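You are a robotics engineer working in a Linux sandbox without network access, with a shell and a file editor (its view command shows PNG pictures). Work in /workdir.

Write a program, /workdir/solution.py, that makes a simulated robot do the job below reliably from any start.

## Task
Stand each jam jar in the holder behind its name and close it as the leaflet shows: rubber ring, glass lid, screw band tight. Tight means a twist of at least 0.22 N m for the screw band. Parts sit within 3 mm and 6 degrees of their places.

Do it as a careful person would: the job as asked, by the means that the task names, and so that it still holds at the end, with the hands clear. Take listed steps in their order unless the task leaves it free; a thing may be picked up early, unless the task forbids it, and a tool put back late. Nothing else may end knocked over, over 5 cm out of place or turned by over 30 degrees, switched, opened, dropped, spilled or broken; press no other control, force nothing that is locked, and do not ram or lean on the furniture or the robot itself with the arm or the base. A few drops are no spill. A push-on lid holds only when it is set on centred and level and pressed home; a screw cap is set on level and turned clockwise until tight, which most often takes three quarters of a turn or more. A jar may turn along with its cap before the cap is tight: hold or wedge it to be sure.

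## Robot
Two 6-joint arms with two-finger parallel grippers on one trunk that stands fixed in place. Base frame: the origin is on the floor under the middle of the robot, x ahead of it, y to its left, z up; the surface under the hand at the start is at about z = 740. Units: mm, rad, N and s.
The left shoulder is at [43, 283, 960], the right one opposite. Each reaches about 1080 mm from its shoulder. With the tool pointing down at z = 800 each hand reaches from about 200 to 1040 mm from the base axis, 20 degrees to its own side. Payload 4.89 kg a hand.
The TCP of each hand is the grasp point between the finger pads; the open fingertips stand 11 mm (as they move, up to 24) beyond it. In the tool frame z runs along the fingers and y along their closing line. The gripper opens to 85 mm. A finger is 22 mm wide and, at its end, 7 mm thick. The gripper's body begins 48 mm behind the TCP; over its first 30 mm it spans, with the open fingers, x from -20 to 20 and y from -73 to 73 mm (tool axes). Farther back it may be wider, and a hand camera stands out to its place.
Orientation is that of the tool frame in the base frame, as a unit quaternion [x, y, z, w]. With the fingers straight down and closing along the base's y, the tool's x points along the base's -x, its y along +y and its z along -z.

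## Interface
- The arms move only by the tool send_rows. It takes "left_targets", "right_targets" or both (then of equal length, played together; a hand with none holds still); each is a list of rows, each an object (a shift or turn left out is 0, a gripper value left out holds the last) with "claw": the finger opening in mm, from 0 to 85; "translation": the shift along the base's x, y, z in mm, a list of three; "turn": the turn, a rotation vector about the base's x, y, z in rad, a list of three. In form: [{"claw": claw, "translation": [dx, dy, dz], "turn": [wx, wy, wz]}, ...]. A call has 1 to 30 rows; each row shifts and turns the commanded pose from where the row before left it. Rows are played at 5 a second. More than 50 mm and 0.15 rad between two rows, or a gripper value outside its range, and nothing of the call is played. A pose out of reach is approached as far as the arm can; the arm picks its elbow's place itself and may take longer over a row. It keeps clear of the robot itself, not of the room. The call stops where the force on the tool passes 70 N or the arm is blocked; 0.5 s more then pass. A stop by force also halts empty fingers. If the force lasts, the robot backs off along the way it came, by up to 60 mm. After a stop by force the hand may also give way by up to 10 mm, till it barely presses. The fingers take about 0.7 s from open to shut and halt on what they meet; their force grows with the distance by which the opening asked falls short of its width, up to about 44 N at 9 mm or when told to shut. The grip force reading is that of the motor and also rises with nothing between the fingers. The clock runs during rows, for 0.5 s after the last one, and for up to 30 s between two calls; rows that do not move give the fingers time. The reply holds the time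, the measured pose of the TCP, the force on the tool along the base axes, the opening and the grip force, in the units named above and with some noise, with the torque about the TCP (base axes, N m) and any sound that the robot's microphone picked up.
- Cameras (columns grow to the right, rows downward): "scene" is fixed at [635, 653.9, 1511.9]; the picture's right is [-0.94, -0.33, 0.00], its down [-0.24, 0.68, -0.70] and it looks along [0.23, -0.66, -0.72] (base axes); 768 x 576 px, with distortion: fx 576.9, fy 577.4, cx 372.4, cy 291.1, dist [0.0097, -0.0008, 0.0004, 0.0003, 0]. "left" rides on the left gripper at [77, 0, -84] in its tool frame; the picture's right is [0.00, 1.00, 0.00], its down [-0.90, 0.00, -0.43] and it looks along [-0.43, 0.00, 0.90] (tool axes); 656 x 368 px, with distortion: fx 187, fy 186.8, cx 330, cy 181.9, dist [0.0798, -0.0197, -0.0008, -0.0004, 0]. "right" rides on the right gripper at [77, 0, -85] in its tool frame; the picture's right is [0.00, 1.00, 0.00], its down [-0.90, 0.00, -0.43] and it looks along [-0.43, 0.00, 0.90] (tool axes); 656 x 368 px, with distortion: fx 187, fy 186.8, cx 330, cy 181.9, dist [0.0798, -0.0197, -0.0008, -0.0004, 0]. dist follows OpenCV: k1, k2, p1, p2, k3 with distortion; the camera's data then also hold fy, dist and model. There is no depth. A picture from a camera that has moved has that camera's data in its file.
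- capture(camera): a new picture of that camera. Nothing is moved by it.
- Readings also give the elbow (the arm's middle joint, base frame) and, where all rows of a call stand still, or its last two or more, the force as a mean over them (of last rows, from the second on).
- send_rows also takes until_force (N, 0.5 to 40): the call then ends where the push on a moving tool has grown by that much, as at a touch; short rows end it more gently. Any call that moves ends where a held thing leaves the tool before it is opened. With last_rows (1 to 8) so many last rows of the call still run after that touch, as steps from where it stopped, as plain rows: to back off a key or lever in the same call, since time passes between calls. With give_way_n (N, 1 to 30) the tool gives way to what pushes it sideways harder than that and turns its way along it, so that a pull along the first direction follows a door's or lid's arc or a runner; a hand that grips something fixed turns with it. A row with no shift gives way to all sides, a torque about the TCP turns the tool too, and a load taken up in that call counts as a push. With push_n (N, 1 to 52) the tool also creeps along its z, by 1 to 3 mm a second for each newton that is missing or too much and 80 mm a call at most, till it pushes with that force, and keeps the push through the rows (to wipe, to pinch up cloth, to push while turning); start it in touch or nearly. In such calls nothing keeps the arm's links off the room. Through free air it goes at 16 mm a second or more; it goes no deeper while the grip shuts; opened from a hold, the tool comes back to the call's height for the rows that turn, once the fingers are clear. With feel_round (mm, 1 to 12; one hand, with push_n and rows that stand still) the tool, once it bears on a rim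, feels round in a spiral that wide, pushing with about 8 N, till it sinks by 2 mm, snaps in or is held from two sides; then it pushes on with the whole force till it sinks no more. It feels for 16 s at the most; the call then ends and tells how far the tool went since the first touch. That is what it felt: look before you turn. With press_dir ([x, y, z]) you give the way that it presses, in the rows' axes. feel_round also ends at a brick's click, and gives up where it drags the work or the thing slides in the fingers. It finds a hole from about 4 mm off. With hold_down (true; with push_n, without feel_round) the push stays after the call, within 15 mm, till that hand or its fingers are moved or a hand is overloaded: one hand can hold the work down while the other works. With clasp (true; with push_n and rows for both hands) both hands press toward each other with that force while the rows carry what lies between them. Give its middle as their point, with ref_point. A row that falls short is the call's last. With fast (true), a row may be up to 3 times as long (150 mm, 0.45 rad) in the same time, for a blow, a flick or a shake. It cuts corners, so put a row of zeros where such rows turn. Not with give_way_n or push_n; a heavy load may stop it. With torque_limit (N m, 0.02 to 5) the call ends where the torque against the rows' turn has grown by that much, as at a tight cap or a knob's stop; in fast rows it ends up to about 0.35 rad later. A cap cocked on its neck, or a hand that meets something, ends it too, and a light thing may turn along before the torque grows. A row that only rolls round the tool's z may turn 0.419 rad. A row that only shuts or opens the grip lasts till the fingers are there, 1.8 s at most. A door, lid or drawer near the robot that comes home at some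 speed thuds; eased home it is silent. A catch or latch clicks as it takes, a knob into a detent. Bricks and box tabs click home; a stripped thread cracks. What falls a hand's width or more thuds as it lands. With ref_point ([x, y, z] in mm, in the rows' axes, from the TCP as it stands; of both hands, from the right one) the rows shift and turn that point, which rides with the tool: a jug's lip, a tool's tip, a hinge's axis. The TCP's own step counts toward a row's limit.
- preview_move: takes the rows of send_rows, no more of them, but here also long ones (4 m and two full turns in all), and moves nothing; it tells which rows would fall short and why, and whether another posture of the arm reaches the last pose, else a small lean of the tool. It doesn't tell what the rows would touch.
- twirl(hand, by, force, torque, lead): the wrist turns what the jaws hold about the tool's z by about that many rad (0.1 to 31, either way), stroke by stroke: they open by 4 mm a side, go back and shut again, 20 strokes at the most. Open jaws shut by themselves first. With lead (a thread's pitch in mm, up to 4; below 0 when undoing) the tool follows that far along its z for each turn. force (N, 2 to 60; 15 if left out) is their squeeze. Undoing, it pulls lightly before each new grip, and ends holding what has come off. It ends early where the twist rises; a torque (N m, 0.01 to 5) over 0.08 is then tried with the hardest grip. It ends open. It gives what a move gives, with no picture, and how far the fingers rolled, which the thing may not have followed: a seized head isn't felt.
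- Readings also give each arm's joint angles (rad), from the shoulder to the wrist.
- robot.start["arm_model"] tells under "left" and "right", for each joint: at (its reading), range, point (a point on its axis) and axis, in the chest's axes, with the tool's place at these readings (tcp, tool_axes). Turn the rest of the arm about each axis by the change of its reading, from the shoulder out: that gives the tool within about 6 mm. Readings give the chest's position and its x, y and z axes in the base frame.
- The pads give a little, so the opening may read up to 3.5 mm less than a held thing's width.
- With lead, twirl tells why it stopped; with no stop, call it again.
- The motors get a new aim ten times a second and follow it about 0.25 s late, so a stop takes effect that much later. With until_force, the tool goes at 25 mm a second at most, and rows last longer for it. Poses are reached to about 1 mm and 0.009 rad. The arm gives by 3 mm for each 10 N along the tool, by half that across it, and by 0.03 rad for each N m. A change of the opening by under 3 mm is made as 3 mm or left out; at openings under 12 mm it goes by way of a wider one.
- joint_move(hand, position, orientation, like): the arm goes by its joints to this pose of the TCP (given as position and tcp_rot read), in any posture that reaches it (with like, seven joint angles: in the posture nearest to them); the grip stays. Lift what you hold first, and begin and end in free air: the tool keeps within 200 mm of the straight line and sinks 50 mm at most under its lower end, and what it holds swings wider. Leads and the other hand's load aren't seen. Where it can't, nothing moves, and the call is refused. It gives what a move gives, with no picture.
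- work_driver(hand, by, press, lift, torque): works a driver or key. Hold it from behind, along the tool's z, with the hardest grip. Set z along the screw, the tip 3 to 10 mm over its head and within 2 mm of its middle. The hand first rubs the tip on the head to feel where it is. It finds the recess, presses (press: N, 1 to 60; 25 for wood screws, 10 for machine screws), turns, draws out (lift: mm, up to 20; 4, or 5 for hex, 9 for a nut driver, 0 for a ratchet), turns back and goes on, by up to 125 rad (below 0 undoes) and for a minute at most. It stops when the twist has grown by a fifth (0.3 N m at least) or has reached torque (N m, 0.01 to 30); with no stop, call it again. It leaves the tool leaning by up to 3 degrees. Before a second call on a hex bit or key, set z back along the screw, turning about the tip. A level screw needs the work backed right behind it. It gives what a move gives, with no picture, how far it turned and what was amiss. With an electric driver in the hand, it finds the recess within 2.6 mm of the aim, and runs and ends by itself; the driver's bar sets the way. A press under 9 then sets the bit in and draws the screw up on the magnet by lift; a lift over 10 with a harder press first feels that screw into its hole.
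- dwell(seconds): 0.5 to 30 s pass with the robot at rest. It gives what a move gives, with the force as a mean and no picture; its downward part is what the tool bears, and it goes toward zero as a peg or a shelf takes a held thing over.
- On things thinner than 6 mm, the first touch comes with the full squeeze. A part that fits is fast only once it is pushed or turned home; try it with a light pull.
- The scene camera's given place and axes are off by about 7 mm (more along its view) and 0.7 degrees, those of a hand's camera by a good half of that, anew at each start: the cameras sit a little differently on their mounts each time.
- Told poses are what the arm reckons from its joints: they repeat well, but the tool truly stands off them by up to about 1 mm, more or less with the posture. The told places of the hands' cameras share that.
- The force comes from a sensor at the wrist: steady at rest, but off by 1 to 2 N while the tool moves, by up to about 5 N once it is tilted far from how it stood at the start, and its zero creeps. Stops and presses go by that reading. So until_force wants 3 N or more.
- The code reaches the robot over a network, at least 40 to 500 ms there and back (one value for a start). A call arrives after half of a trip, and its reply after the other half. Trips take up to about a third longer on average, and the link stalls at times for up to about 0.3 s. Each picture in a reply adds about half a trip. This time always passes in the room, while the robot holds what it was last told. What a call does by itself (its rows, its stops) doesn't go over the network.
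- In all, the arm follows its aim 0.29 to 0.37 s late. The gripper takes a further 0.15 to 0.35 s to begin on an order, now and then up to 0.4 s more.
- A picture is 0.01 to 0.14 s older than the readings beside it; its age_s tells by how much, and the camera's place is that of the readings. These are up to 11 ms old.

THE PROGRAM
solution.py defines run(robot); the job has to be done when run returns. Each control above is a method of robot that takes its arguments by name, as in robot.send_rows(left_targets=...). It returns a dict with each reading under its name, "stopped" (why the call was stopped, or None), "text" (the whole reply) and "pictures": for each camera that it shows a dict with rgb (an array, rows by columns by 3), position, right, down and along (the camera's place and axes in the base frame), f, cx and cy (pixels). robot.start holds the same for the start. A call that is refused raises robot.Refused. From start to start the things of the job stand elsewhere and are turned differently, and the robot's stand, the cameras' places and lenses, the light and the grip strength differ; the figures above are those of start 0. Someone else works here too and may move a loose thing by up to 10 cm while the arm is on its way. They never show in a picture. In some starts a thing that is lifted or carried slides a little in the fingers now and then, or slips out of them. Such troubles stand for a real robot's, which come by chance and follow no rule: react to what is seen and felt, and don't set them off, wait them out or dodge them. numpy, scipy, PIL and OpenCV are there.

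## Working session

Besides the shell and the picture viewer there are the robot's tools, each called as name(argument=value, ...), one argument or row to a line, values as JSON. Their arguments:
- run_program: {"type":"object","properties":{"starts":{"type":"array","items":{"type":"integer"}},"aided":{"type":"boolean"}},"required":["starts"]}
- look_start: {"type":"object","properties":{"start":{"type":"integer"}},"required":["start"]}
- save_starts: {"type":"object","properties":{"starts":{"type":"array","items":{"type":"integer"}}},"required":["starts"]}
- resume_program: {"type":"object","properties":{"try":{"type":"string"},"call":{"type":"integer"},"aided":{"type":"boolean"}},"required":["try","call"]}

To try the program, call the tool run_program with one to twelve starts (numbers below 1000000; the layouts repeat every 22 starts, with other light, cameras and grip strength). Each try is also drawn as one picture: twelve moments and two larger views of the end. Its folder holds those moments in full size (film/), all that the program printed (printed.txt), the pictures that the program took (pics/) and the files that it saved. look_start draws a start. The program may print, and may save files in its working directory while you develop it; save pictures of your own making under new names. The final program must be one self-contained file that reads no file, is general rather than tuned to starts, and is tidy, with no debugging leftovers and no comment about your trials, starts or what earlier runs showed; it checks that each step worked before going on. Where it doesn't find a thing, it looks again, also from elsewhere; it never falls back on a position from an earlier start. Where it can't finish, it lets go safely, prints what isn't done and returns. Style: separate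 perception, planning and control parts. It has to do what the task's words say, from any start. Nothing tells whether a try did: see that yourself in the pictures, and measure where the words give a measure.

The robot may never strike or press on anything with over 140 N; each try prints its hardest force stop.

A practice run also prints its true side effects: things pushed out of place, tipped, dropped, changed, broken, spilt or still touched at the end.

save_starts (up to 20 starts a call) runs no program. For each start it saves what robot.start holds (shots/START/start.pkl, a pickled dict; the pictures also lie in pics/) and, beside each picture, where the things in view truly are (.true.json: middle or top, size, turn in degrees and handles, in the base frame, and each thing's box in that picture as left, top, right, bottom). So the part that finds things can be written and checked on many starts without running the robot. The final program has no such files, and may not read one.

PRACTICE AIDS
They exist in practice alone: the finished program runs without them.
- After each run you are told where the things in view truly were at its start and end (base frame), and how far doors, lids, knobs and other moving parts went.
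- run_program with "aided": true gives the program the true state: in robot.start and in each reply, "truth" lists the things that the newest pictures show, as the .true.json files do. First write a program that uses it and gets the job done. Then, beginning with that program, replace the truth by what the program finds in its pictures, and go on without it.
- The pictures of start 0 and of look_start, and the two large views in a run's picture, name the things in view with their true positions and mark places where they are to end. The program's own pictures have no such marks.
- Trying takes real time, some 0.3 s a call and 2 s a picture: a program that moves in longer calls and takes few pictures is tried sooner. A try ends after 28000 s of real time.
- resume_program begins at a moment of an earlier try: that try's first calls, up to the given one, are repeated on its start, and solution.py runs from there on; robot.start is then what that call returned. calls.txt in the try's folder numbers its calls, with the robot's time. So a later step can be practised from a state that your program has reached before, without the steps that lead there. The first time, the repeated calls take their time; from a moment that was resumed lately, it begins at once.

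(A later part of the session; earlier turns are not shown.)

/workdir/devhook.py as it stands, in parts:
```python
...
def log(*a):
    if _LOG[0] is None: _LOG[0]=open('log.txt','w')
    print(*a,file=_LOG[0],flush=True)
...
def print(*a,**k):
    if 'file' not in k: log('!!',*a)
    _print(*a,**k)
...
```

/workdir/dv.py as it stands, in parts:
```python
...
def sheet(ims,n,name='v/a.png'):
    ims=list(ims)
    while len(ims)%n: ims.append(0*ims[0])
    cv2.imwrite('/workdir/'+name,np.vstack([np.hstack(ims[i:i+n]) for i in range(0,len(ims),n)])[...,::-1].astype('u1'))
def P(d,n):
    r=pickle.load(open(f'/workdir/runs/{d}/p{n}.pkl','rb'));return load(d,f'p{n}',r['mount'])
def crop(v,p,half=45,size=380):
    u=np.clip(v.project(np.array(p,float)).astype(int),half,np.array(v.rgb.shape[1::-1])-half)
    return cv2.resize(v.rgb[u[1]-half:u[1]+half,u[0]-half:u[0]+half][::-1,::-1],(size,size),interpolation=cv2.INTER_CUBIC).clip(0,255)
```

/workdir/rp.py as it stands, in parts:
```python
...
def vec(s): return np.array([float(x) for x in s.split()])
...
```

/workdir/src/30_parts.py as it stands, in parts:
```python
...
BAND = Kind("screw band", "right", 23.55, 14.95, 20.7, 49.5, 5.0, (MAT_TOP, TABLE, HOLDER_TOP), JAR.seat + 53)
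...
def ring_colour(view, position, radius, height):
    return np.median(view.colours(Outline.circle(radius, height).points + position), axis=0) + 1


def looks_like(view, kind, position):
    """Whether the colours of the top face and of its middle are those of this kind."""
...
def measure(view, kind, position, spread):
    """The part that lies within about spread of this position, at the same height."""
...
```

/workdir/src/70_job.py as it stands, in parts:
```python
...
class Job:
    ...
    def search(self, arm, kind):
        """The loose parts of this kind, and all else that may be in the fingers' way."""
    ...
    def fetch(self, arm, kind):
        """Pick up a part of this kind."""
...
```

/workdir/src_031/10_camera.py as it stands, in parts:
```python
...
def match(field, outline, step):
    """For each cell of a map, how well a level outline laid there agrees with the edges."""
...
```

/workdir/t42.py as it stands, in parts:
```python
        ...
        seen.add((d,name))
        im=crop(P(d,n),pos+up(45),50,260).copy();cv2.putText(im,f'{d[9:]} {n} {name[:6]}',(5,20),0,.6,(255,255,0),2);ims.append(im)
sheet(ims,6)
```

View /workdir/v/a.png

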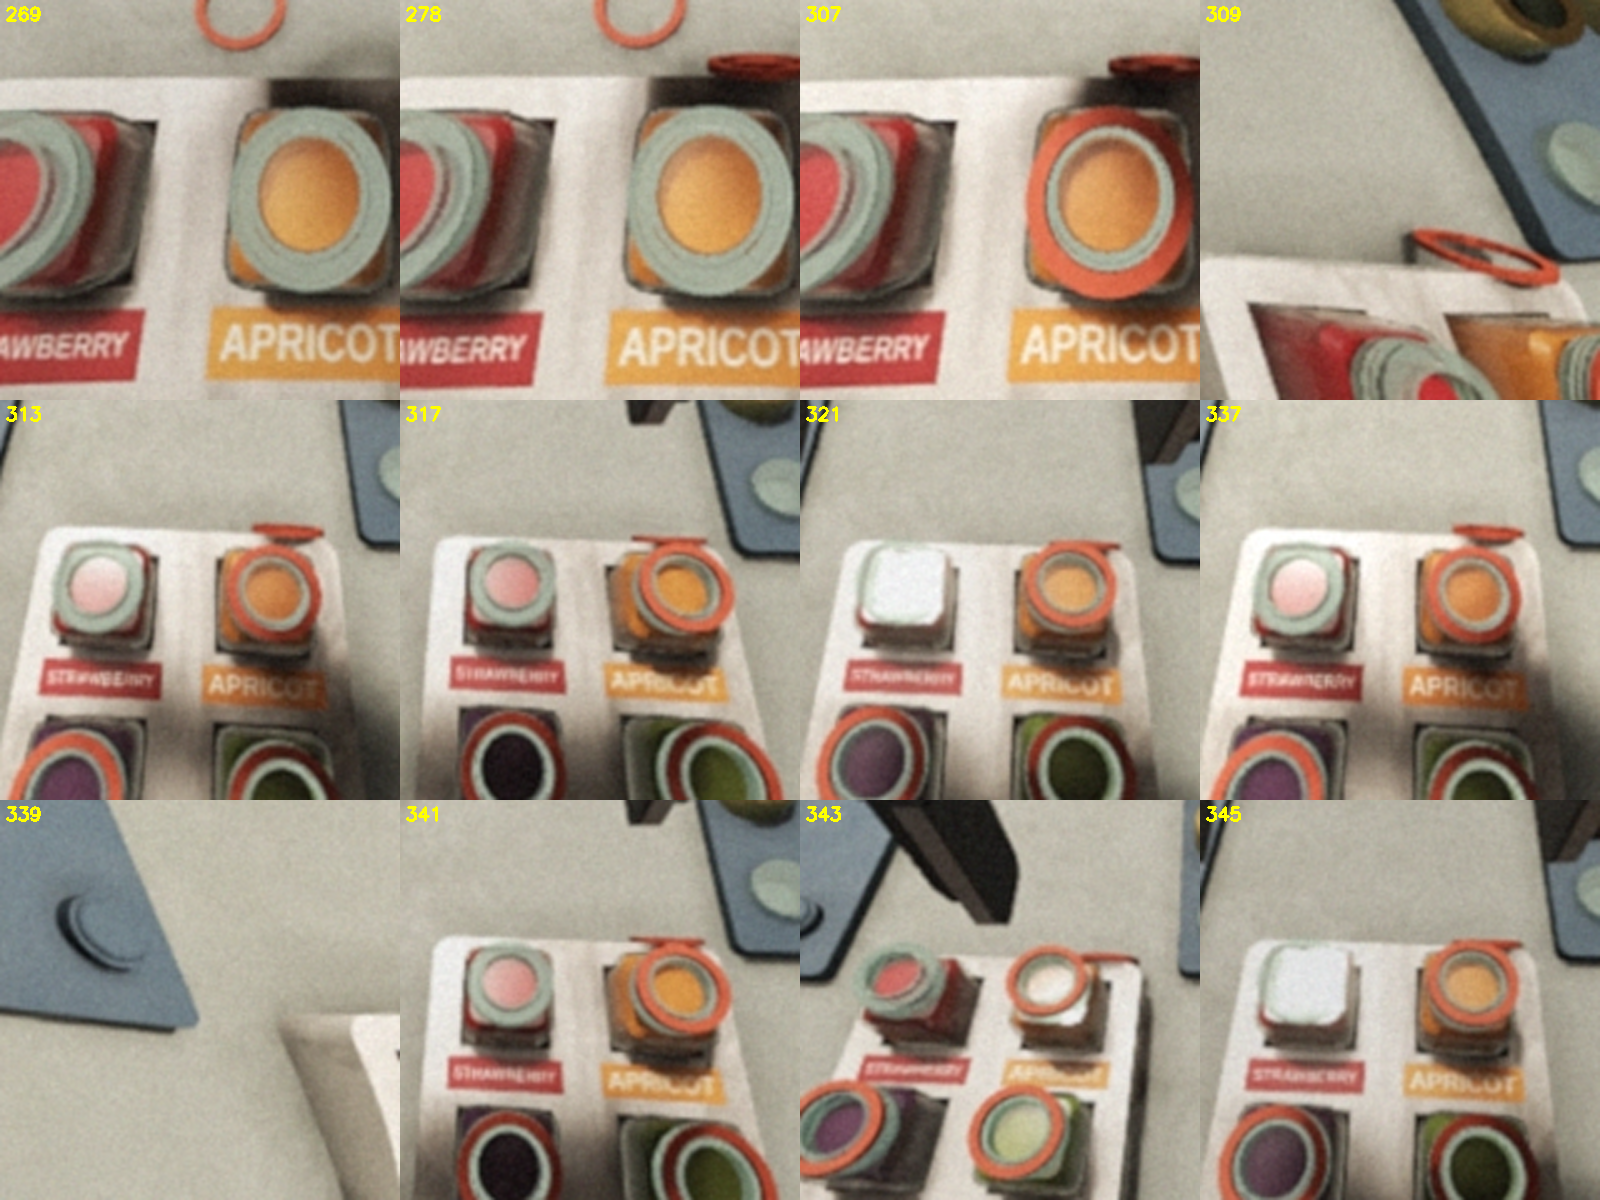

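```bash
cd /workdir; cat > t46.py <<'E'
from rp import *
import sys
for d in sorted(glob.glob('/workdir/runs/'+sys.argv[1])):
    out=[];cur=None
    for l in open(d+'/log.txt'):
        m=re.search(r'grip<(pinch_lightly<)?fetch.* w (\S+) (\S+)',l)
        if m: f=m[3]
        m=re.match(r'  = measure_closely (\w+ ?\w*) \[',l)
        if m: cur=[m[1].split()[-1]];out.append(cur)
        m=re.match(r'  = measure_hold (.*)',l)
        if m and cur:
            if len(cur)==1 and cur[0]=='ring': cur.append(f'({f})')
            k=re.search(r' d \[(.*?)\] lean \S+ dl (\S+)',m[1])
            cur.append('X' if not k else f'{vec(k[1])[2]:.1f}'+(f'/{float(k[2]):.0f}' if abs(float(k[2]))>2 else ''))
    big=lambda c:any(x=='X' or (x[0] in '-0123456789' and (abs(float(x.split('/')[0]))>1.5 or '/' in x)) for x in c[1:])
    print(d.split('/')[-1],' | '.join(' '.join(c) for c in out if c[0]=='ring' or big(c)))
E
python3 t46.py '031*'
```

```text
031_start11 ring (0.4) -0.1 0.1 | ring (0.7) -0.1 -0.1 | ring (0.7) -0.4 0.4 | ring (0.6) -0.1 -0.0
031_start12 ring (0.7) -1.1 0.2 | ring (0.6) -0.2 0.3 | ring (0.6) -0.2 -0.1 | ring (0.4) 0.2 0.2
031_start14 ring (0.8) -0.5 0.7 | ring (0.4) -0.3 0.1 | ring (0.4) 0.1 0.1
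031_start15 ring (0.7) -0.3 0.1 | ring (1.0) -1.1 0.1 | ring (0.9) -1.4 X X | ring (0.4) -1.0 -5.6 | ring (42.8) 0.3 -0.2
031_start16 jar 0.5 0.0 -4.3 | ring (0.6) 0.0 -0.2 | ring (0.7) -0.1 -0.1 | ring (0.4) -0.3 -0.2 | ring (0.7) -0.2 -0.1
031_start18 ring (0.5) 0.2 0.0 | ring (0.5) 0.2 0.1 | ring (0.6) 0.2 -0.2 | ring (0.4) 0.1 0.0
031_start19 ring (0.6) -0.2 0.1 | ring (0.5) -0.0 0.1 | ring (0.6) -0.2 0.0 | ring (0.4) -0.1 -0.1
031_start20 ring (0.7) 0.5 0.1 | ring (0.5) 0.6 0.1 | ring (0.5) 0.1 0.1 | ring (1.1) -2.0 0.4
031_start21 jar 0.7 -6.8 -0.1 | ring (0.7) -2.0 -0.2 | ring (1.1) X -22.1/-7 | ring (0.5) -0.0 0.0 | ring (0.4) 0.3 0.1 | ring (0.6) 0.1 0.1
031_start3 jar 0.6 -0.0 -6.8 | ring (0.7) -0.1 0.1 | ring (0.7) -0.0 -0.0 | ring (1.0) -0.3 0.1 | ring (0.6) 0.1 0.2 | lid 0.3 X | lid 0.4 X
031_start6 ring (0.4) -0.1 -0.1 | ring (0.4) -0.4 -0.1 | ring (0.4) -0.2 0.0 | ring (0.4) -0.0 -0.1
031_start9 jar 0.5 0.0 -4.6 | ring (0.7) -1.7 0.2 | ring (0.8) -0.2 0.2 | ring (0.5) -0.2 0.0 | ring (1.1) -0.1 0.2
```

```bash
cd /workdir; cat > sh.sh <<'E'
#!/bin/bash
# sh.sh dir from to
sed -n "$2,$3p" runs/$1/log.txt | grep -v "${4:-NOTHING}" | sed "s/np.float64//g; s/\(\.[0-9][0-9]\)[0-9]*/\1/g; s/  */ /g; s/; the commanded pose.*//" | cut -c1-${W:-210}
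E
chmod +x sh.sh; ./sh.sh 031_start14 580 612; echo; grep -n "measure_hold None" runs/031_start3/log.txt; grep -n "!!" runs/031_start{3,6,12,18,19,21}/log.txt | cut -c1-200; grep -c "left the tool" runs/0*/log.txt | grep -v ":0"
```

```text
#452 t806.6 r move<go<search [899.8, -270.0, 948.4] [0.1, -0.2, 0.1] F [1.1, 0.2, -1.0] Mz -0.04 w 85.1 0.1 
#453 pic right look<search<choose
 = find_parts glass lid [ 862. -415. 752.]1.00 [ 836. -257. 752.]1.00 [ 822. -178. 752.]1.00
 = find_parts screw band [ 916. -244. 752.]1.00 [ 930. -323. 752.]1.00 [ 903. -165. 752.]1.00
#454 t809.9 r move<go<choose [862.2, -415.5, 850.5] [0.1, 0.3, 0.0] F [1.5, 0.4, -0.8] Mz -0.01 w 85.1 0.1 
#455 t811.7 r move<go<choose [861.9, -414.8, 811.8] [0.1, -0.0, 0.2] F [1.5, -0.4, -0.6] Mz 0.0 w 85.1 0.1 
#456 pic right look<choose<fetch
 = measure_closely glass lid [ 861.93 -414.96 752. ] sh 1.00 yaw 0 slope 0 | true-est [-0.93 0.96 0. ] tilt 0 yaw -80.0 glass
#457 t813.5 r move<fetch<add [861.5, -415.1, 797.1] [0.1, -0.1, 0.2] F [1.8, 0.0, -0.3] Mz 0.0 w 56.3 0.1 
#458 t814.8 r move<settle<fetch [861.6, -415.1, 789.7] [0.1, -0.1, 0.2] F [1.2, 0.3, -0.6] Mz -0.01 w 56.3 0.1 
#459 t816.8 r feel<fetch<add [861.7, -415.1, 775.8] [0.1, -0.1, 0.2] F [1.4, -0.1, -1.6] Mz -0.01 w 56.3 0.0 
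#460 t819.4 r grip<fetch<add [862.1, -415.1, 776.0] [-0.3, 0.3, -0.1] F [1.6, -0.6, 1.6] Mz -0.01 w 41.6 32.1 
#461 t821.1 r move<fetch<add [861.8, -414.9, 799.1] [-0.3, 0.2, -0.0] F [1.3, -0.6, -2.0] Mz -0.04 w 41.6 31.9 
#462 pic right look<still_holds<check_hold
 = measure_hold glass lid off [ -0.33 0.21 -23.36] d [-0.17 0.21 0.64] lean 0.0 dl 0.0 | true-est [-0.47 0.69 -0.74] tilt 0 yaw -80.0 glass
#463 t823.2 r move<rise<go [861.8, -415.0, 861.3] [-0.3, 0.2, -0.1] F [1.6, 0.2, -0.7] Mz -0.02 w 32.8 0.0 stopped in row 5 (right hand): the held thing left the tool
!! Setback: the right hand did not arrive (stopped in row 5 (right hand): the held thing left the tool
#464 t825.0 r grip<release<put_back [862.0, -415.0, 861.7] [-0.3, 0.2, -0.0] F [1.3, -0.2, -1.0] Mz -0.02 w 53.7 0.0 
#465 t827.2 r move<go<search [899.9, -269.9, 949.9] [0.2, -0.2, -0.0] F [0.7, 0.2, -0.4] Mz 0.0 w 85.1 0.0 
#466 pic right look<search<choose
 = find_parts glass lid [ 862. -416. 752.]1.00 [ 835. -258. 752.]1.00 [ 822. -179. 752.]1.00
 = find_parts screw band [ 916. -244. 752.]1.00 [ 930. -323. 752.]1.00 [ 903. -165. 752.]1.00
#467 t830.3 r move<go<choose [835.7, -257.8, 851.2] [0.2, -0.3, -0.0] F [1.6, -0.4, -0.4] Mz -0.01 w 85.1 0.1 
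#468 t832.2 r move<go<choose [836.0, -258.0, 812.5] [-0.3, 0.2, -0.2] F [1.7, -0.1, -0.6] Mz -0.01 w 85.1 0.0 
#469 pic right look<choose<fetch
 = measure_closely glass lid [ 835.25 -257.15 752. ] sh 0.99 yaw 0 slope 0 | true-est [-1.25 0.15 0. ] tilt 0 yaw -80.0 glass
#470 t834.0 r move<fetch<add [835.5, -256.8, 797.7] [0.2, 0.3, 0.1] F [1.4, -0.2, -0.6] Mz -0.01 w 56.3 0.1 
#471 t835.3 r move<settle<fetch [835.7, -256.9, 789.6] [0.2, 0.3, 0.1] F [1.1, 0.1, -0.7] Mz -0.01 w 56.3 0.0 
#472 t837.3 r feel<fetch<add [835.8, -256.8, 776.0] [0.2, 0.3, 0.1] F [1.6, -0.2, -0.5] Mz 0.0 w 56.3 0.1 
#473 t839.7 r grip<fetch<add [835.3, -257.1, 776.5] [-0.2, -0.1, 0.5] F [1.3, 0.0, 2.4] Mz 0.0 w 41.6 32.2 
#474 t841.5 r move<fetch<add [834.9, -256.8, 799.9] [-0.2, -0.1, 0.3] F [1.1, -0.8, -1.6] Mz -0.03 w 41.6 32.7 
#475 pic right look<still_holds<check_hold
 = measure_hold glass lid off [ -0.71 0.38 -23.84] d [-0.66 0.38 0.66] lean 0.0 dl 0.0 | true-est [-0.19 0.42 -0.06] tilt 0 yaw -80.0 glass

414:  = measure_hold None
455:  = measure_hold None
runs/031_start3/log.txt:26:!! Setback: the right hand did not arrive (it fell short).
runs/031_start3/log.txt:752:!! All four jars stand closed behind their names.
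runs/031_start6/log.txt:140:!! Setback: the fingers did not close on a jar.
runs/031_start6/log.txt:683:!! Setback: no screw band was found.
runs/031_start6/log.txt:716:!! Setback: no screw band was found.
runs/031_start6/log.txt:819:!! All four jars stand closed behind their names.
runs/031_start12/log.txt:45:!! Setback: the right camera's pictures of the holder do not agree.
runs/031_start12/log.txt:62:!! Setback: the right camera's pictures of the holder do not agree.
runs/031_start12/log.txt:79:!! Setback: the right camera's pictures of the holder do not agree.
runs/031_start12/log.txt:783:!! All four jars stand closed behind their names.
runs/031_start18/log.txt:27:!! Setback: the right hand did not arrive (it fell short).
runs/031_start18/log.txt:783:!! All four jars stand closed behind their names.
runs/031_start19/log.txt:106:!! Setback: the fingers did not close on a jar.
runs/031_start19/log.txt:679:!! Setback: a screw band cannot be taken where it was seen.
runs/031_start19/log.txt:692:!! Setback: a screw band cannot be taken where it was seen.
runs/031_start19/log.txt:798:!! All four jars stand closed behind their names.
runs/031_start21/log.txt:263:!! Setback: a rubber ring slipped out of the fingers.
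runs/031_start21/log.txt:795:!! All four jars stand closed behind their names.
runs/010_start1/log.txt:2
runs/011_start1/log.txt:2
runs/012_start1/log.txt:2
runs/013_start1/log.txt:8
runs/015_start1/log.txt:11
runs/025_start2/log.txt:2
runs/031_start14/log.txt:2
```

```bash
cd /workdir; W=170 ./sh.sh 031_start3 405 428; echo;  W=170 ./sh.sh 031_start3 448 466; python3 t46.py '02[57]*'
```

```text
#317 t514.8 r move<settle<fetch [856.9, -324.5, 789.8] [0.1, 0.1, -0.3] F [-0.1, 0.2, 0.4] Mz 0.02 w 56.4 0.0 
#318 t516.5 r feel<fetch<add [857.1, -324.6, 775.1] [0.2, 0.1, -0.3] F [0.0, -0.5, 0.8] Mz 0.01 w 56.4 0.0 
#319 t518.7 r grip<fetch<add [857.0, -324.6, 775.2] [0.1, -0.3, -0.1] F [-0.5, 0.3, 0.6] Mz -0.01 w 42.2 40.0 
#320 t520.2 r move<fetch<add [856.9, -324.7, 799.4] [0.1, -0.3, -0.1] F [0.2, -0.1, -0.1] Mz 0.02 w 42.2 39.2 
#321 pic right look<still_holds<check_hold
 = measure_hold glass lid off [ 0.08 0.04 -22.91] d [0.18 0.04 0.29] lean 0.0 dl 0.0 | true-est [ 0.02 -0.34 -0.49] tilt 0 yaw -90.0 glass
#322 t522.3 r move<rise<go [857.0, -324.9, 862.6] [0.1, -0.3, -0.1] F [-0.1, -0.5, -0.2] Mz -0.01 w 42.2 39.0 
#323 t526.1 r move<go<look_into [738.8, 28.2, 862.0] [5.3, -0.1, -0.0] F [0.3, -0.7, -0.1] Mz -0.01 w 42.2 39.2 
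#324 pic right look<look_into<lay_lid
 = measure_hold None
 = read_pocket ['jar', 'ring'] [663.96 21.27] | true-est [ 0.04 -1.27 0. ] tilt 0 yaw -85.0 rubbe
 = ring_offset [ 0.02 -0.71]
#325 t528.3 r move<hover<lay_lid [663.4, 21.2, 862.4] [5.3, 0.3, 0.0] F [-0.1, 0.3, 0.2] Mz 0.04 w 42.2 39.2 
#326 t529.8 r move<settle<hover [663.2, 21.2, 847.4] [5.8, -0.1, 0.1] F [-0.1, -0.2, 0.4] Mz 0.06 w 42.2 39.7 
#327 t531.0 r move<settle<hover [663.2, 21.2, 847.3] [5.3, -0.1, 0.1] F [0.0, -0.2, 0.3] Mz 0.06 w 42.2 39.6 
#328 t532.1 r move<settle<hover [664.2, 21.5, 847.1] [5.3, -0.1, 0.1] F [-0.3, -0.1, 0.3] Mz 0.04 w 42.2 39.6 
#329 t533.3 r move<settle<hover [664.3, 21.5, 847.0] [5.3, 0.3, -0.1] F [-0.2, 0.2, 0.2] Mz 0.03 w 42.2 39.4 
#330 t534.4 r move<settle<hover [663.2, 21.1, 847.1] [5.8, -0.1, 0.1] F [0.1, 0.1, -0.2] Mz 0.03 w 42.2 39.8 
#331 t535.6 r move<settle<hover [664.4, 20.6, 846.8] [5.3, -0.1, 0.1] F [-0.1, -0.3, 0.3] Mz 0.03 w 42.2 39.9 
#332 t536.7 r move<settle<hover [663.3, 21.1, 847.0] [5.3, -0.2, 0.1] F [-0.1, -0.1, 0.2] Mz 0.04 w 42.2 38.8 
#333 t537.9 r move<settle<hover [664.4, 21.6, 847.6] [5.3, 0.3, -0.1] F [-0.4, -0.3, -0.1] Mz 0.02 w 42.2 39.6 
#334 t539.8 r press<sink<lower [664.3, 21.3, 839.2] [5.3, 0.3, -0.1] F [-0.3, -0.7, 1.8] Mz 0.01 w 42.2 39.5 
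#335 t541.8 r press<sink<lower [664.3, 21.3, 839.1] [5.3, 0.2, -0.1] F [-0.5, -0.4, 3.2] Mz 0.02 w 42.2 39.8 
#336 t543.1 r grip<release<leave [663.9, 21.3, 837.5] [5.3, 0.3, -0.1] F [0.1, -0.2, 0.7] Mz 0.02 w 53.5 0.0 

#352 t565.6 r grip<fetch<add [856.8, -164.8, 775.6] [0.2, 0.2, 0.2] F [-0.2, -0.3, 0.8] Mz 0.03 w 42.2 39.4 
#353 t567.1 r move<fetch<add [856.9, -164.9, 799.6] [0.2, 0.2, 0.2] F [0.5, -0.3, -0.4] Mz -0.01 w 42.2 39.5 
#354 pic right look<still_holds<check_hold
 = measure_hold glass lid off [ 0.36 0.14 -23.23] d [0.12 0.14 0.37] lean 0.0 dl 0.0 | true-est [-0.26 -0.24 -0.37] tilt 0 yaw -90.0 glass
#355 t569.2 r move<rise<go [856.9, -164.8, 862.4] [0.2, 0.2, 0.2] F [0.1, -0.2, -0.3] Mz 0.01 w 42.2 39.6 
#356 t571.4 r move<go<look_into [826.9, -46.5, 862.3] [5.5, -0.1, -0.2] F [0.2, -0.6, 0.3] Mz 0.01 w 42.2 39.9 
#357 pic right look<look_into<lay_lid
 = measure_hold None
 = read_pocket ['jar', 'ring'] [751.45 -53.21] | true-est [-0.45 -1.79 0. ] tilt 0 yaw -83.0 rubbe
 = ring_offset [-0.49 -1.43]
#358 t573.5 r move<hover<lay_lid [751.0, -53.7, 861.9] [5.5, -0.2, -0.2] F [0.5, -0.4, -0.1] Mz -0.01 w 42.2 40.1 
#359 t575.1 r move<settle<hover [751.3, -53.7, 848.1] [5.5, -0.0, 0.2] F [0.0, 0.0, 0.1] Mz 0.02 w 42.2 39.8 
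#360 t576.2 r move<settle<hover [751.3, -53.7, 848.0] [5.5, -0.0, 0.2] F [-0.1, 0.0, 0.2] Mz 0.02 w 42.2 39.6 
#361 t577.4 r move<settle<hover [751.1, -53.3, 846.9] [5.5, -0.2, -0.2] F [-0.2, -0.3, 0.2] Mz 0.04 w 42.2 39.7 
#362 t579.3 r press<sink<lower [751.4, -53.4, 839.4] [5.5, -0.1, -0.1] F [-0.6, -0.5, 3.1] Mz 0.04 w 42.2 39.2 
#363 t581.2 r press<sink<lower [751.4, -53.4, 839.4] [5.5, -0.1, -0.1] F [-0.5, -0.3, 3.3] Mz 0.04 w 42.2 39.6 
#364 t582.8 r grip<release<leave [751.4, -53.4, 838.5] [5.5, -0.1, -0.1] F [-0.3, -0.1, 0.4] Mz 0.03 w 53.5 0.1 
#365 t584.1 r move<rise<go [751.4, -53.3, 858.8] [5.5, -0.1, -0.1] F [-0.1, -0.2, -0.3] Mz 0.01 w 53.5 0.0 
#366 t585.6 r move<go<look_into [826.0, -46.1, 859.4] [5.5, -0.1, -0.1] F [-0.1, -0.2, 0.6] Mz 0.01 w 53.5 0.0 
025_start0 ring (0.9) -2.0 -0.5 | ring (1.1) -0.3 -0.5 | ring (0.5) -2.3 X X | ring (0.5) -3.6 -0.3 | ring (0.5) 0.2 -0.5 | ring (0.7) X X | ring (0.8) 0.1 -0.1
025_start13 ring (1.1) 0.3 -0.3 | ring (0.6) 0.3 -0.3 | ring (0.6) 0.3 -0.0 | ring (1.0) 0.1 -0.0 | lid 1.2 -2.2 | lid 1.3 -2.1 | lid 1.2 -1.9 | band -0.0 1.6
025_start2 ring (0.7) 0.2 -0.4 | ring (1.1) -3.4 -0.5 | ring (0.4) 0.6 -0.6 | ring (0.7) 0.3 -0.2 | lid 1.3 -1.9
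027_start10 ring (0.7) 0.6 -0.4 | ring (0.7) 0.9 -0.3 | ring (0.5) -0.2 -3.4 | ring (1.1) -0.8 -0.6 | lid 1.0 X | lid 0.9 X | lid 1.0 X | lid 1.3 -2.9
027_start11 ring (0.6) 0.4 X X | ring (0.5) 0.7 X X | ring (0.6) 0.7 X X | ring (0.7) 0.5 X X | ring (1.0) 0.6 X X | ring (0.5) 0.2 X X | ring (0.4) 0.6 -0.7 | ring (0.6) 0.2 X X | ring (0.4) 0.6 X X | ring (0.6) 0.2 X X | ring (0.4) 0.2 X X | ring (0.8) 0.5 X X | ring (0.4) 1.1 X X | ring (0.4) 0.5 X X | ring (0.7) 1.6 X X | ring (0.5) 0.6 X X | ring (0.5) 0.8 X X | ring (0.6) 1.3 X X | ring (0.9) -1.6 X X
027_start12 ring (0.8) -1.2 -0.3 | ring (0.8) -1.9 -0.0 | ring (0.4) 0.2 -0.1 | ring (1.1) 0.2 -0.1 | ring (0.4) X X
027_start14 jar 0.3 0.0 0.2 -6.9 | ring (0.7) -0.1 -0.8 | ring (0.4) 0.0 -0.6 | ring (0.8) 0.4 -1.6 | ring (0.5) -0.1 X X | ring (0.6) 0.3 X X | ring (0.7) -1.2 X X | ring (0.9) 0.7 X X | ring (0.7) 0.1 X X | ring (0.6) -0.1 X X | lid X X X | lid X X | lid X X | band X X X | band X X X | band X X X | band X X X | band X X X | band X X X | band X X X | band X X X | band X X X
027_start15 ring (0.4) -0.1 X X | ring (0.5) -0.1 X X | ring (0.6) 0.1 X X | ring (0.4) -0.1 X X | ring (1.1) -0.1 -2.4/-4 -0.0 | ring (1.1) -1.6 -3.4/-3 | ring (0.5) -0.6 X X | ring (0.8) 0.1 X X | ring (0.5) -0.1 -2.4/-3 | ring (0.9) 0.2 X X | ring (0.5) -19.8/7 -2.6/5 | lid 0.6 X | lid -0.8/8 -2.1 X
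027_start18 
027_start20 jar X X X X X X | jar X X X X X X | jar X X X | jar X X X X X X | jar X X X X X X | jar X X X X X X | jar X X X X X X | jar X X X X X X | jar X X X X X X | jar X X X X X X | jar X X X X X X | jar X X X X X X | ring (0.6) X X | ring (0.8) X X | ring (0.6) X X | ring (1.0) X X | ring (0.5) X X | ring (0.6) X X
027_start3 ring (0.7) -0.0 -0.4 | ring (0.6) -0.8 -0.3 0.1 | ring (0.7) -1.3 0.1 | ring (0.5) -0.1 -0.8 | lid 1.2 X | lid 1.0 X 0.4 | lid 1.4 X X | lid 1.0 X 0.4 | lid 1.4 X 0.7/-7 | lid 1.3 X -1.4/-3 | lid 1.1 X X | lid 0.9 X
027_start4 ring (0.6) 0.5 -0.7 | ring (0.5) 0.1 0.1 1.3 | ring (0.6) 0.2 -0.4 4.5 | ring (0.6) 0.3 -0.3 | ring (0.7) 0.3 -0.4 | ring (0.6) -2.0 0.1 | ring (0.4) 0.5 -0.2 | lid 0.5 X
027_start6 
027_start7 ring (0.6) 0.1 -0.3 | ring (0.6) -0.1 -0.4 -0.0 | ring (0.4) 0.4 -0.3 | ring (1.1) 0.2 -0.4 | ring (0.5) 0.0 -0.5 | ring (32.1) -0.1 -0.4
027_start9 
```

```bash
cd /workdir; W=190 ./sh.sh 031_start3 12 40 " pic "; echo; W=190 ./sh.sh 031_start18 20 34 " pic "; echo; W=190 ./sh.sh 031_start20 10 30 " pic "; grep "= calibrate" runs/031_start*/log.txt | sed 's/.*start//; s/log.txt: *= calibrate//' | awk '{print $1,$NF}' | tr '\n' ';'
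```

```text
#9 t16.8 r move<go<locate [863.3, -48.2, 934.8] [0.0, 0.0, 0.0] F [-0.2, 0.1, 0.6] Mz 0.02 w 85.1 0.0 
 = find_holder H(882.5,-17.0,5.3) true [884.0, -13.0] 6.0
#11 t19.3 r move<go<draw [851.9, -19.6, 850.8] [5.0, -0.1, 0.1] F [-0.2, -0.2, 0.0] Mz 0.01 w 58.4 0.2 
#12 t20.8 r move<go<draw [852.0, -19.7, 812.6] [5.6, -0.0, 0.1] F [0.1, 0.1, 0.3] Mz 0.02 w 58.4 0.0 
#13 t23.6 r feel<draw [851.9, -19.7, 777.1] [5.6, -0.0, 0.1] F [-0.3, 0.2, 0.2] Mz 0.03 w 58.4 0.1 
#14 t25.3 r grip<draw<run [851.8, -16.1, 778.0] [5.7, -0.2, 0.2] F [2.4, 8.6, 1.4] Mz 0.24 w 32.3 40.6 
 = plan_draw (array([882.55, -16.96, 0.09]), array([685. , -15. , 0.09]))
#15 t26.6 r feel<draw [851.8, -16.1, 778.0] [5.6, -0.2, 0.2] F [1.5, 8.4, 1.0] Mz 0.2 w 32.3 40.6 
#16 t33.3 r feel<draw [776.7, -21.1, 779.7] [5.4, -0.7, 0.1] F [12.4, -1.2, 0.5] Mz -0.07 w 32.3 41.1 
#17 t40.1 r feel<draw [695.7, -20.7, 779.7] [5.4, -0.7, -0.0] F [11.5, -1.1, 1.5] Mz -0.05 w 32.3 40.4 
#18 t44.0 r feel<draw [657.3, -20.7, 780.0] [5.4, -0.8, -0.2] F [11.2, -1.6, 3.5] Mz 0.05 w 32.3 40.4 
#19 t46.2 r grip<draw<run [657.1, -20.8, 780.0] [5.4, -0.8, -0.2] F [0.5, 0.0, 0.4] Mz 0.01 w 58.1 0.0 
#20 t48.1 r move<rise<go [651.8, -20.3, 856.4] [5.4, -0.0, 0.1] F [-0.4, 0.3, 0.2] Mz -0.01 w 58.1 0.0 
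!! Setback: the right hand did not arrive (it fell short).
#21 t51.0 r move<go<park [559.8, -399.2, 950.0] [-0.2, 0.1, -0.2] F [-0.4, 0.4, -0.1] Mz 0.02 w 58.1 0.0 
#22 t54.4 l move<go<locate [733.1, -17.7, 934.6] [-0.1, 0.1, -0.0] F [-0.1, 0.0, 0.1] Mz 0.01 w 85.1 0.0 
 = find_holder H(696.2,-22.6,5.5) true [698.0, -17.0] 5.0
#24 t58.6 l move<go<park [560.4, 400.4, 950.4] [0.5, -0.0, 0.1] F [0.1, 0.0, 0.0] Mz 0.0 w 85.1 0.1 
#25 t62.0 r move<go<locate [741.4, -22.4, 934.6] [-0.1, 0.1, -0.2] F [-0.5, -0.2, 0.2] Mz -0.01 w 85.1 0.1 
 = find_holder H(695.6,-20.4,5.0) true [698.0, -17.0] 5.0
#27 t64.6 r move<calibrate [741.4, 34.0, 850.5] [5.0, -0.1, -0.2] F [-0.6, -0.3, 0.0] Mz 0.01 w 85.1 0.0 
#29 t66.5 r move<calibrate [750.2, -66.1, 850.0] [5.0, 0.1, 0.3] F [-0.1, 0.3, 0.0] Mz 0.03 w 85.1 0.1 
#31 t68.3 r move<calibrate [745.3, -15.6, 905.5] [4.9, -0.0, 0.1] F [-0.4, -0.1, 0.0] Mz 0.01 w 85.1 0.0 

#15 t27.1 r feel<draw [909.6, -22.7, 780.3] [4.4, -8.2, 0.6] F [-2.3, 9.3, 2.2] Mz 0.02 w 32.4 33.9 
#16 t33.9 r feel<draw [836.2, -23.7, 780.6] [4.3, -9.0, 0.0] F [11.6, -2.3, 1.1] Mz 0.0 w 32.4 34.4 
#17 t40.8 r feel<draw [755.6, -17.7, 780.7] [4.1, -9.0, 0.0] F [13.2, -2.1, 1.0] Mz -0.05 w 32.4 34.1 
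#18 t47.6 r feel<draw [674.2, -11.1, 780.7] [4.2, -8.8, 0.1] F [12.1, -2.5, 2.1] Mz -0.06 w 32.4 33.6 
#19 t50.0 r feel<draw [657.6, -9.9, 781.5] [4.1, -8.8, 0.0] F [13.8, -2.4, 5.3] Mz -0.05 w 32.4 34.3 
#20 t52.7 r grip<draw<run [657.6, -9.9, 781.5] [4.1, -8.8, 0.0] F [0.2, -0.5, -0.2] Mz 0.03 w 58.0 0.1 
#21 t54.8 r move<rise<go [651.8, -9.0, 856.7] [4.6, -8.4, -0.2] F [0.1, -0.7, -0.3] Mz 0.02 w 58.0 0.0 
!! Setback: the right hand did not arrive (it fell short).
#22 t58.0 r move<go<park [559.6, -400.0, 949.8] [0.0, 0.2, 0.3] F [0.2, -0.6, -0.4] Mz 0.0 w 58.0 0.1 
#23 t61.2 l move<go<locate [736.2, -7.0, 935.5] [-0.1, 0.0, 0.0] F [-0.2, 0.4, 0.1] Mz -0.01 w 85.1 0.0 
 = find_holder H(695.4,-3.9,4.4) true [702.0, -7.0] 4.0
#25 t65.4 l move<go<park [559.3, 400.0, 950.4] [0.5, 0.0, 0.0] F [0.0, 0.4, -0.2] Mz 0.0 w 85.1 0.1 
#26 t68.6 r move<go<locate [740.4, -3.6, 935.0] [0.0, 0.1, 0.1] F [0.1, -0.9, 0.1] Mz 0.0 w 85.1 0.0 

 = find_mat [ 911.07 -185.39 0. ]
#9 t21.1 r move<go<park [560.2, -400.1, 949.5] [0.5, -0.0, 0.1] F [-0.2, 0.0, -0.2] Mz 0.01 w 85.2 0.1 
#10 t24.8 l move<go<locate [880.6, 84.8, 935.1] [-0.1, 0.0, 0.0] F [0.3, 0.5, -1.1] Mz 0.01 w 85.2 0.2 
 = find_holder H(870.3,71.1,-2.3) true [874.0, 78.0] -2.0
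#12 t28.1 l move<go<draw [838.6, 72.8, 851.7] [-1.9, 0.3, -0.0] F [0.7, -0.1, -0.2] Mz 0.02 w 58.5 0.1 
#13 t30.0 l move<go<draw [839.2, 72.3, 812.7] [-2.4, 0.2, -0.0] F [-0.6, 0.3, -0.4] Mz 0.02 w 58.5 0.1 
#14 t32.7 l feel<draw [839.5, 72.2, 789.1] [-2.3, 0.0, 0.3] F [-0.7, -0.2, 0.7] Mz 0.04 w 58.5 0.8 stopped in row 9 (left hand): TOUCH
!! Setback: the fingers missed the holder's pockets.
#15 t34.2 l grip<free_hands<run [839.5, 72.3, 789.2] [-2.3, 0.0, 0.2] F [-0.4, -0.3, 0.2] Mz 0.04 w 58.5 0.0 
#16 t36.3 l move<rise<free_hands [839.4, 72.4, 859.1] [-2.3, 0.0, 0.2] F [-0.1, -0.4, -0.7] Mz 0.02 w 58.5 0.1 
#17 t38.1 l move<go<locate [880.6, 84.8, 934.6] [-0.2, -0.0, -0.3] F [-0.1, -0.2, -0.7] Mz -0.01 w 85.2 0.0 
 = find_holder H(798.0,96.9,-0.9) true [801.0, 104.0] -1.0
#19 t40.9 l move<go<locate [843.1, 97.1, 934.7] [0.2, -0.3, -0.1] F [0.2, -0.7, -0.4] Mz 0.0 w 85.2 0.0 
 = find_holder H(797.9,96.9,-0.9) true [801.0, 104.0] -1.0
#21 t44.2 l move<go<draw [766.5, 97.4, 851.3] [-0.7, -0.2, -0.1] F [0.5, 0.5, -0.7] Mz -0.01 w 58.5 0.2 
#22 t46.1 l move<go<draw [767.1, 97.2, 812.5] [-1.1, -0.1, -0.1] F [-0.4, -0.2, -0.7] Mz 0.01 w 58.5 0.1 
#23 t49.2 l feel<draw [766.8, 97.8, 777.3] [-1.1, -0.1, -0.1] F [0.2, 0.1, -0.7] Mz 0.02 w 58.5 0.2 
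11/ 0.91;11/ 0.97;12/ 0.63;12/ 0.58;12/ 0.51;12/ 0.97;12/ 0.97;14/ 0.99;14/ 0.98;15/ 0.96;15/ 0.99;16/ 0.99;16/ 0.87;18/ 0.97;18/ 0.97;19/ 0.97;19/ 0.99;20/ 0.97;20/ 0.89;21/ 0.97;21/ 0.96;3/ 0.96;3/ 0.99;6/ 0.99;6/ 0.98;9/ 0.99;9/ 0.97;
```

```bash
cd /workdir; W=150 ./sh.sh 031_start6 650 740 " move<\| pic " ; echo; W=190 ./sh.sh 031_start19 668 712 " move<"
```

```text
 = find_parts screw band 
 = find_parts screw band 
 = find_parts screw band 
 = find_parts screw band 
 = find_parts screw band 
 = find_parts screw band 
 = find_holder H(700.1,-11.7,-9.5) true [700.0, -11.0] -10.0
 = refine_holder H(700.1,-11.7,-9.5) true [700.0, -11.0] -10.0 sh 0.97
#541 t1097.1 r feel<sweep<search [598.1, 5.2, 795.9] [-99.4, -0.1, 0.2] F [0.5, 0.0, 0.4] Mz 0.01 w 0.0 17.4 
#542 t1104.1 r feel<sweep<search [742.8, -18.8, 796.1] [-99.4, -0.1, 0.2] F [0.2, -0.1, 0.1] Mz 0.0 w 0.0 18.1 
#543 t1107.9 r feel<sweep<search [803.9, -29.1, 795.7] [-99.4, -0.1, 0.2] F [0.0, 0.0, 0.1] Mz 0.02 w 0.0 17.9 
#546 t1117.8 r feel<sweep<search [693.8, -109.0, 795.9] [-9.4, 0.3, -0.0] F [0.3, 0.0, 0.5] Mz 0.01 w 0.0 18.0 
#547 t1124.8 r feel<sweep<search [717.0, 35.7, 796.0] [-9.4, 0.3, -0.0] F [0.2, -0.3, 0.2] Mz 0.0 w 0.0 18.1 
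#548 t1128.1 r feel<sweep<search [725.6, 86.4, 796.0] [-9.4, 0.3, -0.0] F [0.3, -0.4, -0.3] Mz 0.01 w 0.0 18.0 
!! Setback: no screw band was found.
 = find_parts screw band 
 = find_parts screw band 
 = find_parts screw band 
 = find_parts screw band 
 = find_parts screw band 
 = find_parts screw band 
 = find_holder H(700.0,-11.4,-9.5) true [700.0, -11.0] -10.0
 = refine_holder H(700.0,-11.4,-9.5) true [700.0, -11.0] -10.0 sh 0.95
#565 t1165.5 r feel<sweep<search [598.6, 5.6, 796.8] [-99.4, -0.1, 0.1] F [0.3, -0.6, 0.3] Mz 0.0 w 0.0 20.1 
#566 t1172.5 r feel<sweep<search [742.8, -18.3, 796.1] [-99.4, -0.1, 0.1] F [0.2, 0.2, 0.0] Mz 0.01 w 0.0 19.7 
#567 t1176.3 r feel<sweep<search [804.2, -28.5, 795.8] [-99.4, -0.1, 0.1] F [0.3, 0.1, 0.3] Mz 0.0 w 0.0 19.8 
#570 t1186.5 r feel<sweep<search [693.5, -110.3, 795.9] [-9.9, 0.4, 0.1] F [0.1, -0.2, 0.3] Mz 0.01 w 0.0 20.5 
#571 t1193.5 r feel<sweep<search [717.0, 34.6, 796.4] [-9.9, 0.3, -0.0] F [0.4, -0.5, 0.0] Mz -0.01 w 0.0 19.9 
#572 t1196.9 r feel<sweep<search [726.3, 85.9, 796.2] [-9.9, 0.4, 0.1] F [0.4, -0.7, 0.0] Mz 0.0 w 0.0 20.1 
!! Setback: no screw band was found.
 = find_parts screw band [ 931. -403. 752.]0.94
 = measure_closely screw band [ 930.68 -402.39 752. ] sh 1.00 yaw 0 slope 0 | true-est [-188.68 342.39 53. ] tilt 0 yaw 118.0 screw
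#581 t1214.3 r feel<fetch<add [930.8, -402.1, 778.1] [0.2, 0.0, -0.1] F [0.3, 0.2, 0.3] Mz 0.01 w 63.9 0.1 
#582 t1216.9 r grip<fetch<add [930.8, -402.1, 778.2] [-0.3, -0.0, -0.1] F [0.2, -0.1, 0.5] Mz 0.0 w 49.6 25.0 
 = measure_hold screw band off [ -0.73 0.39 -25.22] d [-0.61 0.39 0.98] lean 0.0 dl 0.0 | true-est [-187.97 342.01 28.62] tilt 0 yaw 118.0 screw
 = measure_hold screw band off [ -0.73 0.33 -25.31] d [ 0. -0.06 -0.09] lean 0.0 dl 0.0 | true-est [-89.13 -69.24 -31.39] tilt 0 yaw 118.0 screw
 = read_pocket ['jar', 'ring', ' lid'] [756.41 20.06] | true-est [-0.41 -0.06 0. ] tilt 0 yaw -89.0 glass

#541 pic right look<search<choose
 = find_parts screw band 
#543 pic right look<search<choose
 = find_parts screw band [ 939. -497. 740.]0.78 [ 911. -470. 770.]0.71
#546 pic right look<choose<fetch
 = measure_closely None
!! Setback: a screw band cannot be taken where it was seen.
#547 t1017.3 r grip<free_hands<fill [938.8, -496.4, 813.5] [0.1, 0.1, 0.1] F [-0.1, 0.2, 0.5] Mz -0.01 w 84.9 0.1 
#550 pic right look<search<choose
 = find_parts screw band 
#552 pic right look<search<choose
 = find_parts screw band [ 939. -497. 740.]0.72
#555 pic right look<choose<fetch
 = measure_closely None
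!! Setback: a screw band cannot be taken where it was seen.
#556 t1031.0 r grip<free_hands<fill [938.6, -497.0, 813.5] [45.8, 0.1, 0.0] F [-0.5, 0.1, 0.7] Mz -0.01 w 84.9 0.1 
#559 pic right look<search<choose
 = find_parts screw band 
#561 pic right look<search<choose
 = find_parts screw band [ 939. -497. 740.]0.78
#564 pic right look<choose<fetch
 = measure_closely screw band [ 927.12 -485.35 752. ] sh 0.87 yaw 0 slope 0 | true-est [-183.12 375.35 53. ] tilt 0 yaw 110.0 screw
#567 t1049.9 r feel<fetch<add [927.0, -485.3, 778.2] [14.7, 0.1, 0.0] F [-0.2, 0.3, 0.8] Mz -0.02 w 63.9 0.1 
#568 t1052.4 r grip<fetch<add [927.0, -485.4, 778.3] [15.2, 0.1, 0.0] F [0.2, 0.3, 0.9] Mz -0.02 w 49.2 28.6 
#570 pic right look<still_holds<check_hold
 = measure_hold screw band off [ -0.23 -0.01 -25.52] d [-0.37 -0.01 0.78] lean 0.0 dl 0.0 | true-est [-183.08 375.68 28.62] tilt 0 yaw 110.0 screw
```

```bash
cd /workdir; grep -n " pic " runs/031_start6/log.txt | sed -n '/#5[2-7][0-9]/p' | cut -d: -f2 | cut -c1-40 | tr '\n' ';'; grep "calibrate\|find_holder" runs/031_start12/log.txt | head -64 | grep -v " move<" | cut -c1-150 | tr '\n' ';' ; cat > t45.py <<'E'
from rp import *
ims=[]
for d,ns,p in (('031_start6',(528,530,534,552,576,578),[931,-403,765]),('031_start19',(541,543,546,555,561,564),[927,-485,765])):
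  for n in ns:
    try: v=P(d,n)
    except Exception: continue
    im=crop(v,p,45,330).copy();cv2.putText(im,f'{d[9:]} {n}',(5,20),0,.6,(255,255,0),2);ims.append(im)
    m=measure(v,BAND,np.array([*p[:2],752.]),3)
    print(d,n,v.tool.position,m.position,round(m.share,2),ring_colour(v,m.position,19,BAND.height),ring_colour(v,m.position,6,BAND.height-4),looks_like(v,BAND,m.position))
sheet(ims,4)
E
python3 t45.py
```

```text
#527 pic right look<search<choose;#529 pic right look<search<choose;#531 pic right look<search<choose;#533 pic right look<search<choose;#535 pic right look<search<choose;#537 pic right look<search<choose;#539 pic right look<locate<sweep;#551 pic right look<search<choose;#553 pic right look<search<choose;#555 pic right look<search<choose;#557 pic right look<search<choose;#559 pic right look<search<choose;#561 pic right look<search<choose;#563 pic right look<locate<sweep;#575 pic right look<search<choose;#578 pic right look<choose<fetch;  = find_holder H(896.5,-14.4,12.0) true [892.0, -10.0] 11.0;  = find_holder H(891.8,-10.6,11.5) true [892.0, -10.0] 11.0;  = find_holder H(699.2,-2.9,11.5) true [699.0, -2.0] 11.0;#24 pic right look<locate<calibrate;  = find_holder H(699.3,-3.1,11.5) true [699.0, -2.0] 11.0;#26 pic right look<calibrate<<genexpr>;#28 pic right look<calibrate<<genexpr>;#30 pic right look<calibrate<<genexpr>;#32 pic right look<calibrate<<genexpr>;#34 pic right look<calibrate<<genexpr>;#36 pic right look<calibrate<<genexpr>;  = calibrate [ 6.3  -0.17  0.43] [   3.16  -10.7  -108.04] H(693.5,-1.7,11.2) true [699.0, -2.0] 11.0 sh 0.63;#38 pic right look<locate<calibrate;  = find_holder H(699.2,-3.0,11.5) true [699.0, -2.0] 11.0;#40 pic right look<calibrate<<genexpr>;#42 pic right look<calibrate<<genexpr>;#44 pic right look<calibrate<<genexpr>;#46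 pic right look<calibrate<<genexpr>;#48 pic right look<calibrate<<genexpr>;#50 pic right look<calibrate<<genexpr>;  = calibrate [ 6.65 -0.32  0.8 ] [   2.42   -8.45 -106.46] H(694.9,-2.0,11.2) true [699.0, -2.0] 11.0 sh 0.58;#52 pic right look<locate<calibrate;  = find_holder H(699.2,-3.0,11.5) true [699.0, -2.0] 11.0;#54 pic right look<calibrate<<genexpr>;#56 pic right look<calibrate<<genexpr>;#58 pic right look<calibrate<<genexpr>;#60 pic right look<calibrate<<genexpr>;#62 pic right look<calibrate<<genexpr>;#64 pic right look<calibrate<<genexpr>;  = calibrate [-0.14 -0.1   0.07] [  -0.01  -26.47 -117.53] H(694.9,-5.3,11.4) true [699.0, -2.0] 11.0 sh 0.51;#66 pic right look<locate<calibrate;  = find_holder H(699.2,-3.1,11.5) true [699.0, -2.0] 11.0;#68 pic right look<calibrate<<genexpr>;#70 pic right look<calibrate<<genexpr>;#72 pic right look<calibrate<<genexpr>;#74 pic right look<calibrate<<genexpr>;#76 pic right look<calibrate<<genexpr>;#78 pic right look<calibrate<<genexpr>;  = calibrate [-0.4  -0.02  0.03] [   1.88  -31.29 -119.82] H(698.7,-2.3,11.5) true [699.0, -2.0] 11.0 sh 0.97;#81 pic left look<locate<calibrate;031_start6 578 [ 931.1 -402.8  825.5] [ 930.68 -402.39  752.  ] 1.0 [173.04 145.59  84.5 ] [29.37 29.01 28.8 ] True
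031_start19 541 [ 900.  -270.2  949.4] [ 927.33 -485.64  752.  ] 0.8 [67.77 49.9  27.92] [45.47 45.61 44.8 ] False
031_start19 543 [ 760.  -269.7  949.5] [ 925.49 -485.44  752.  ] 0.6 [70.46 52.88 29.9 ] [23.   20.63 18.9 ] True
031_start19 546 [ 938.8 -496.4  813.4] [ 927.06 -485.28  752.  ] 0.93 [99.76 75.79 43.32] [22.17 21.72 19.75] True
031_start19 555 [ 938.7 -497.   813.4] [ 927.34 -485.04  752.  ] 0.99 [255.44 255.43 255.41] [71.79 49.92 21.63] True
031_start19 561 [ 760.  -270.   950.2] [ 925.52 -486.06  752.  ] 0.58 [72.23 53.62 31.2 ] [26.59 24.9  21.26] True
031_start19 564 [ 939.7 -497.1  813.7] [ 927.12 -485.34  752.  ] 0.88 [113.71  83.89  44.64] [50.57 50.57 47.5 ] True
```

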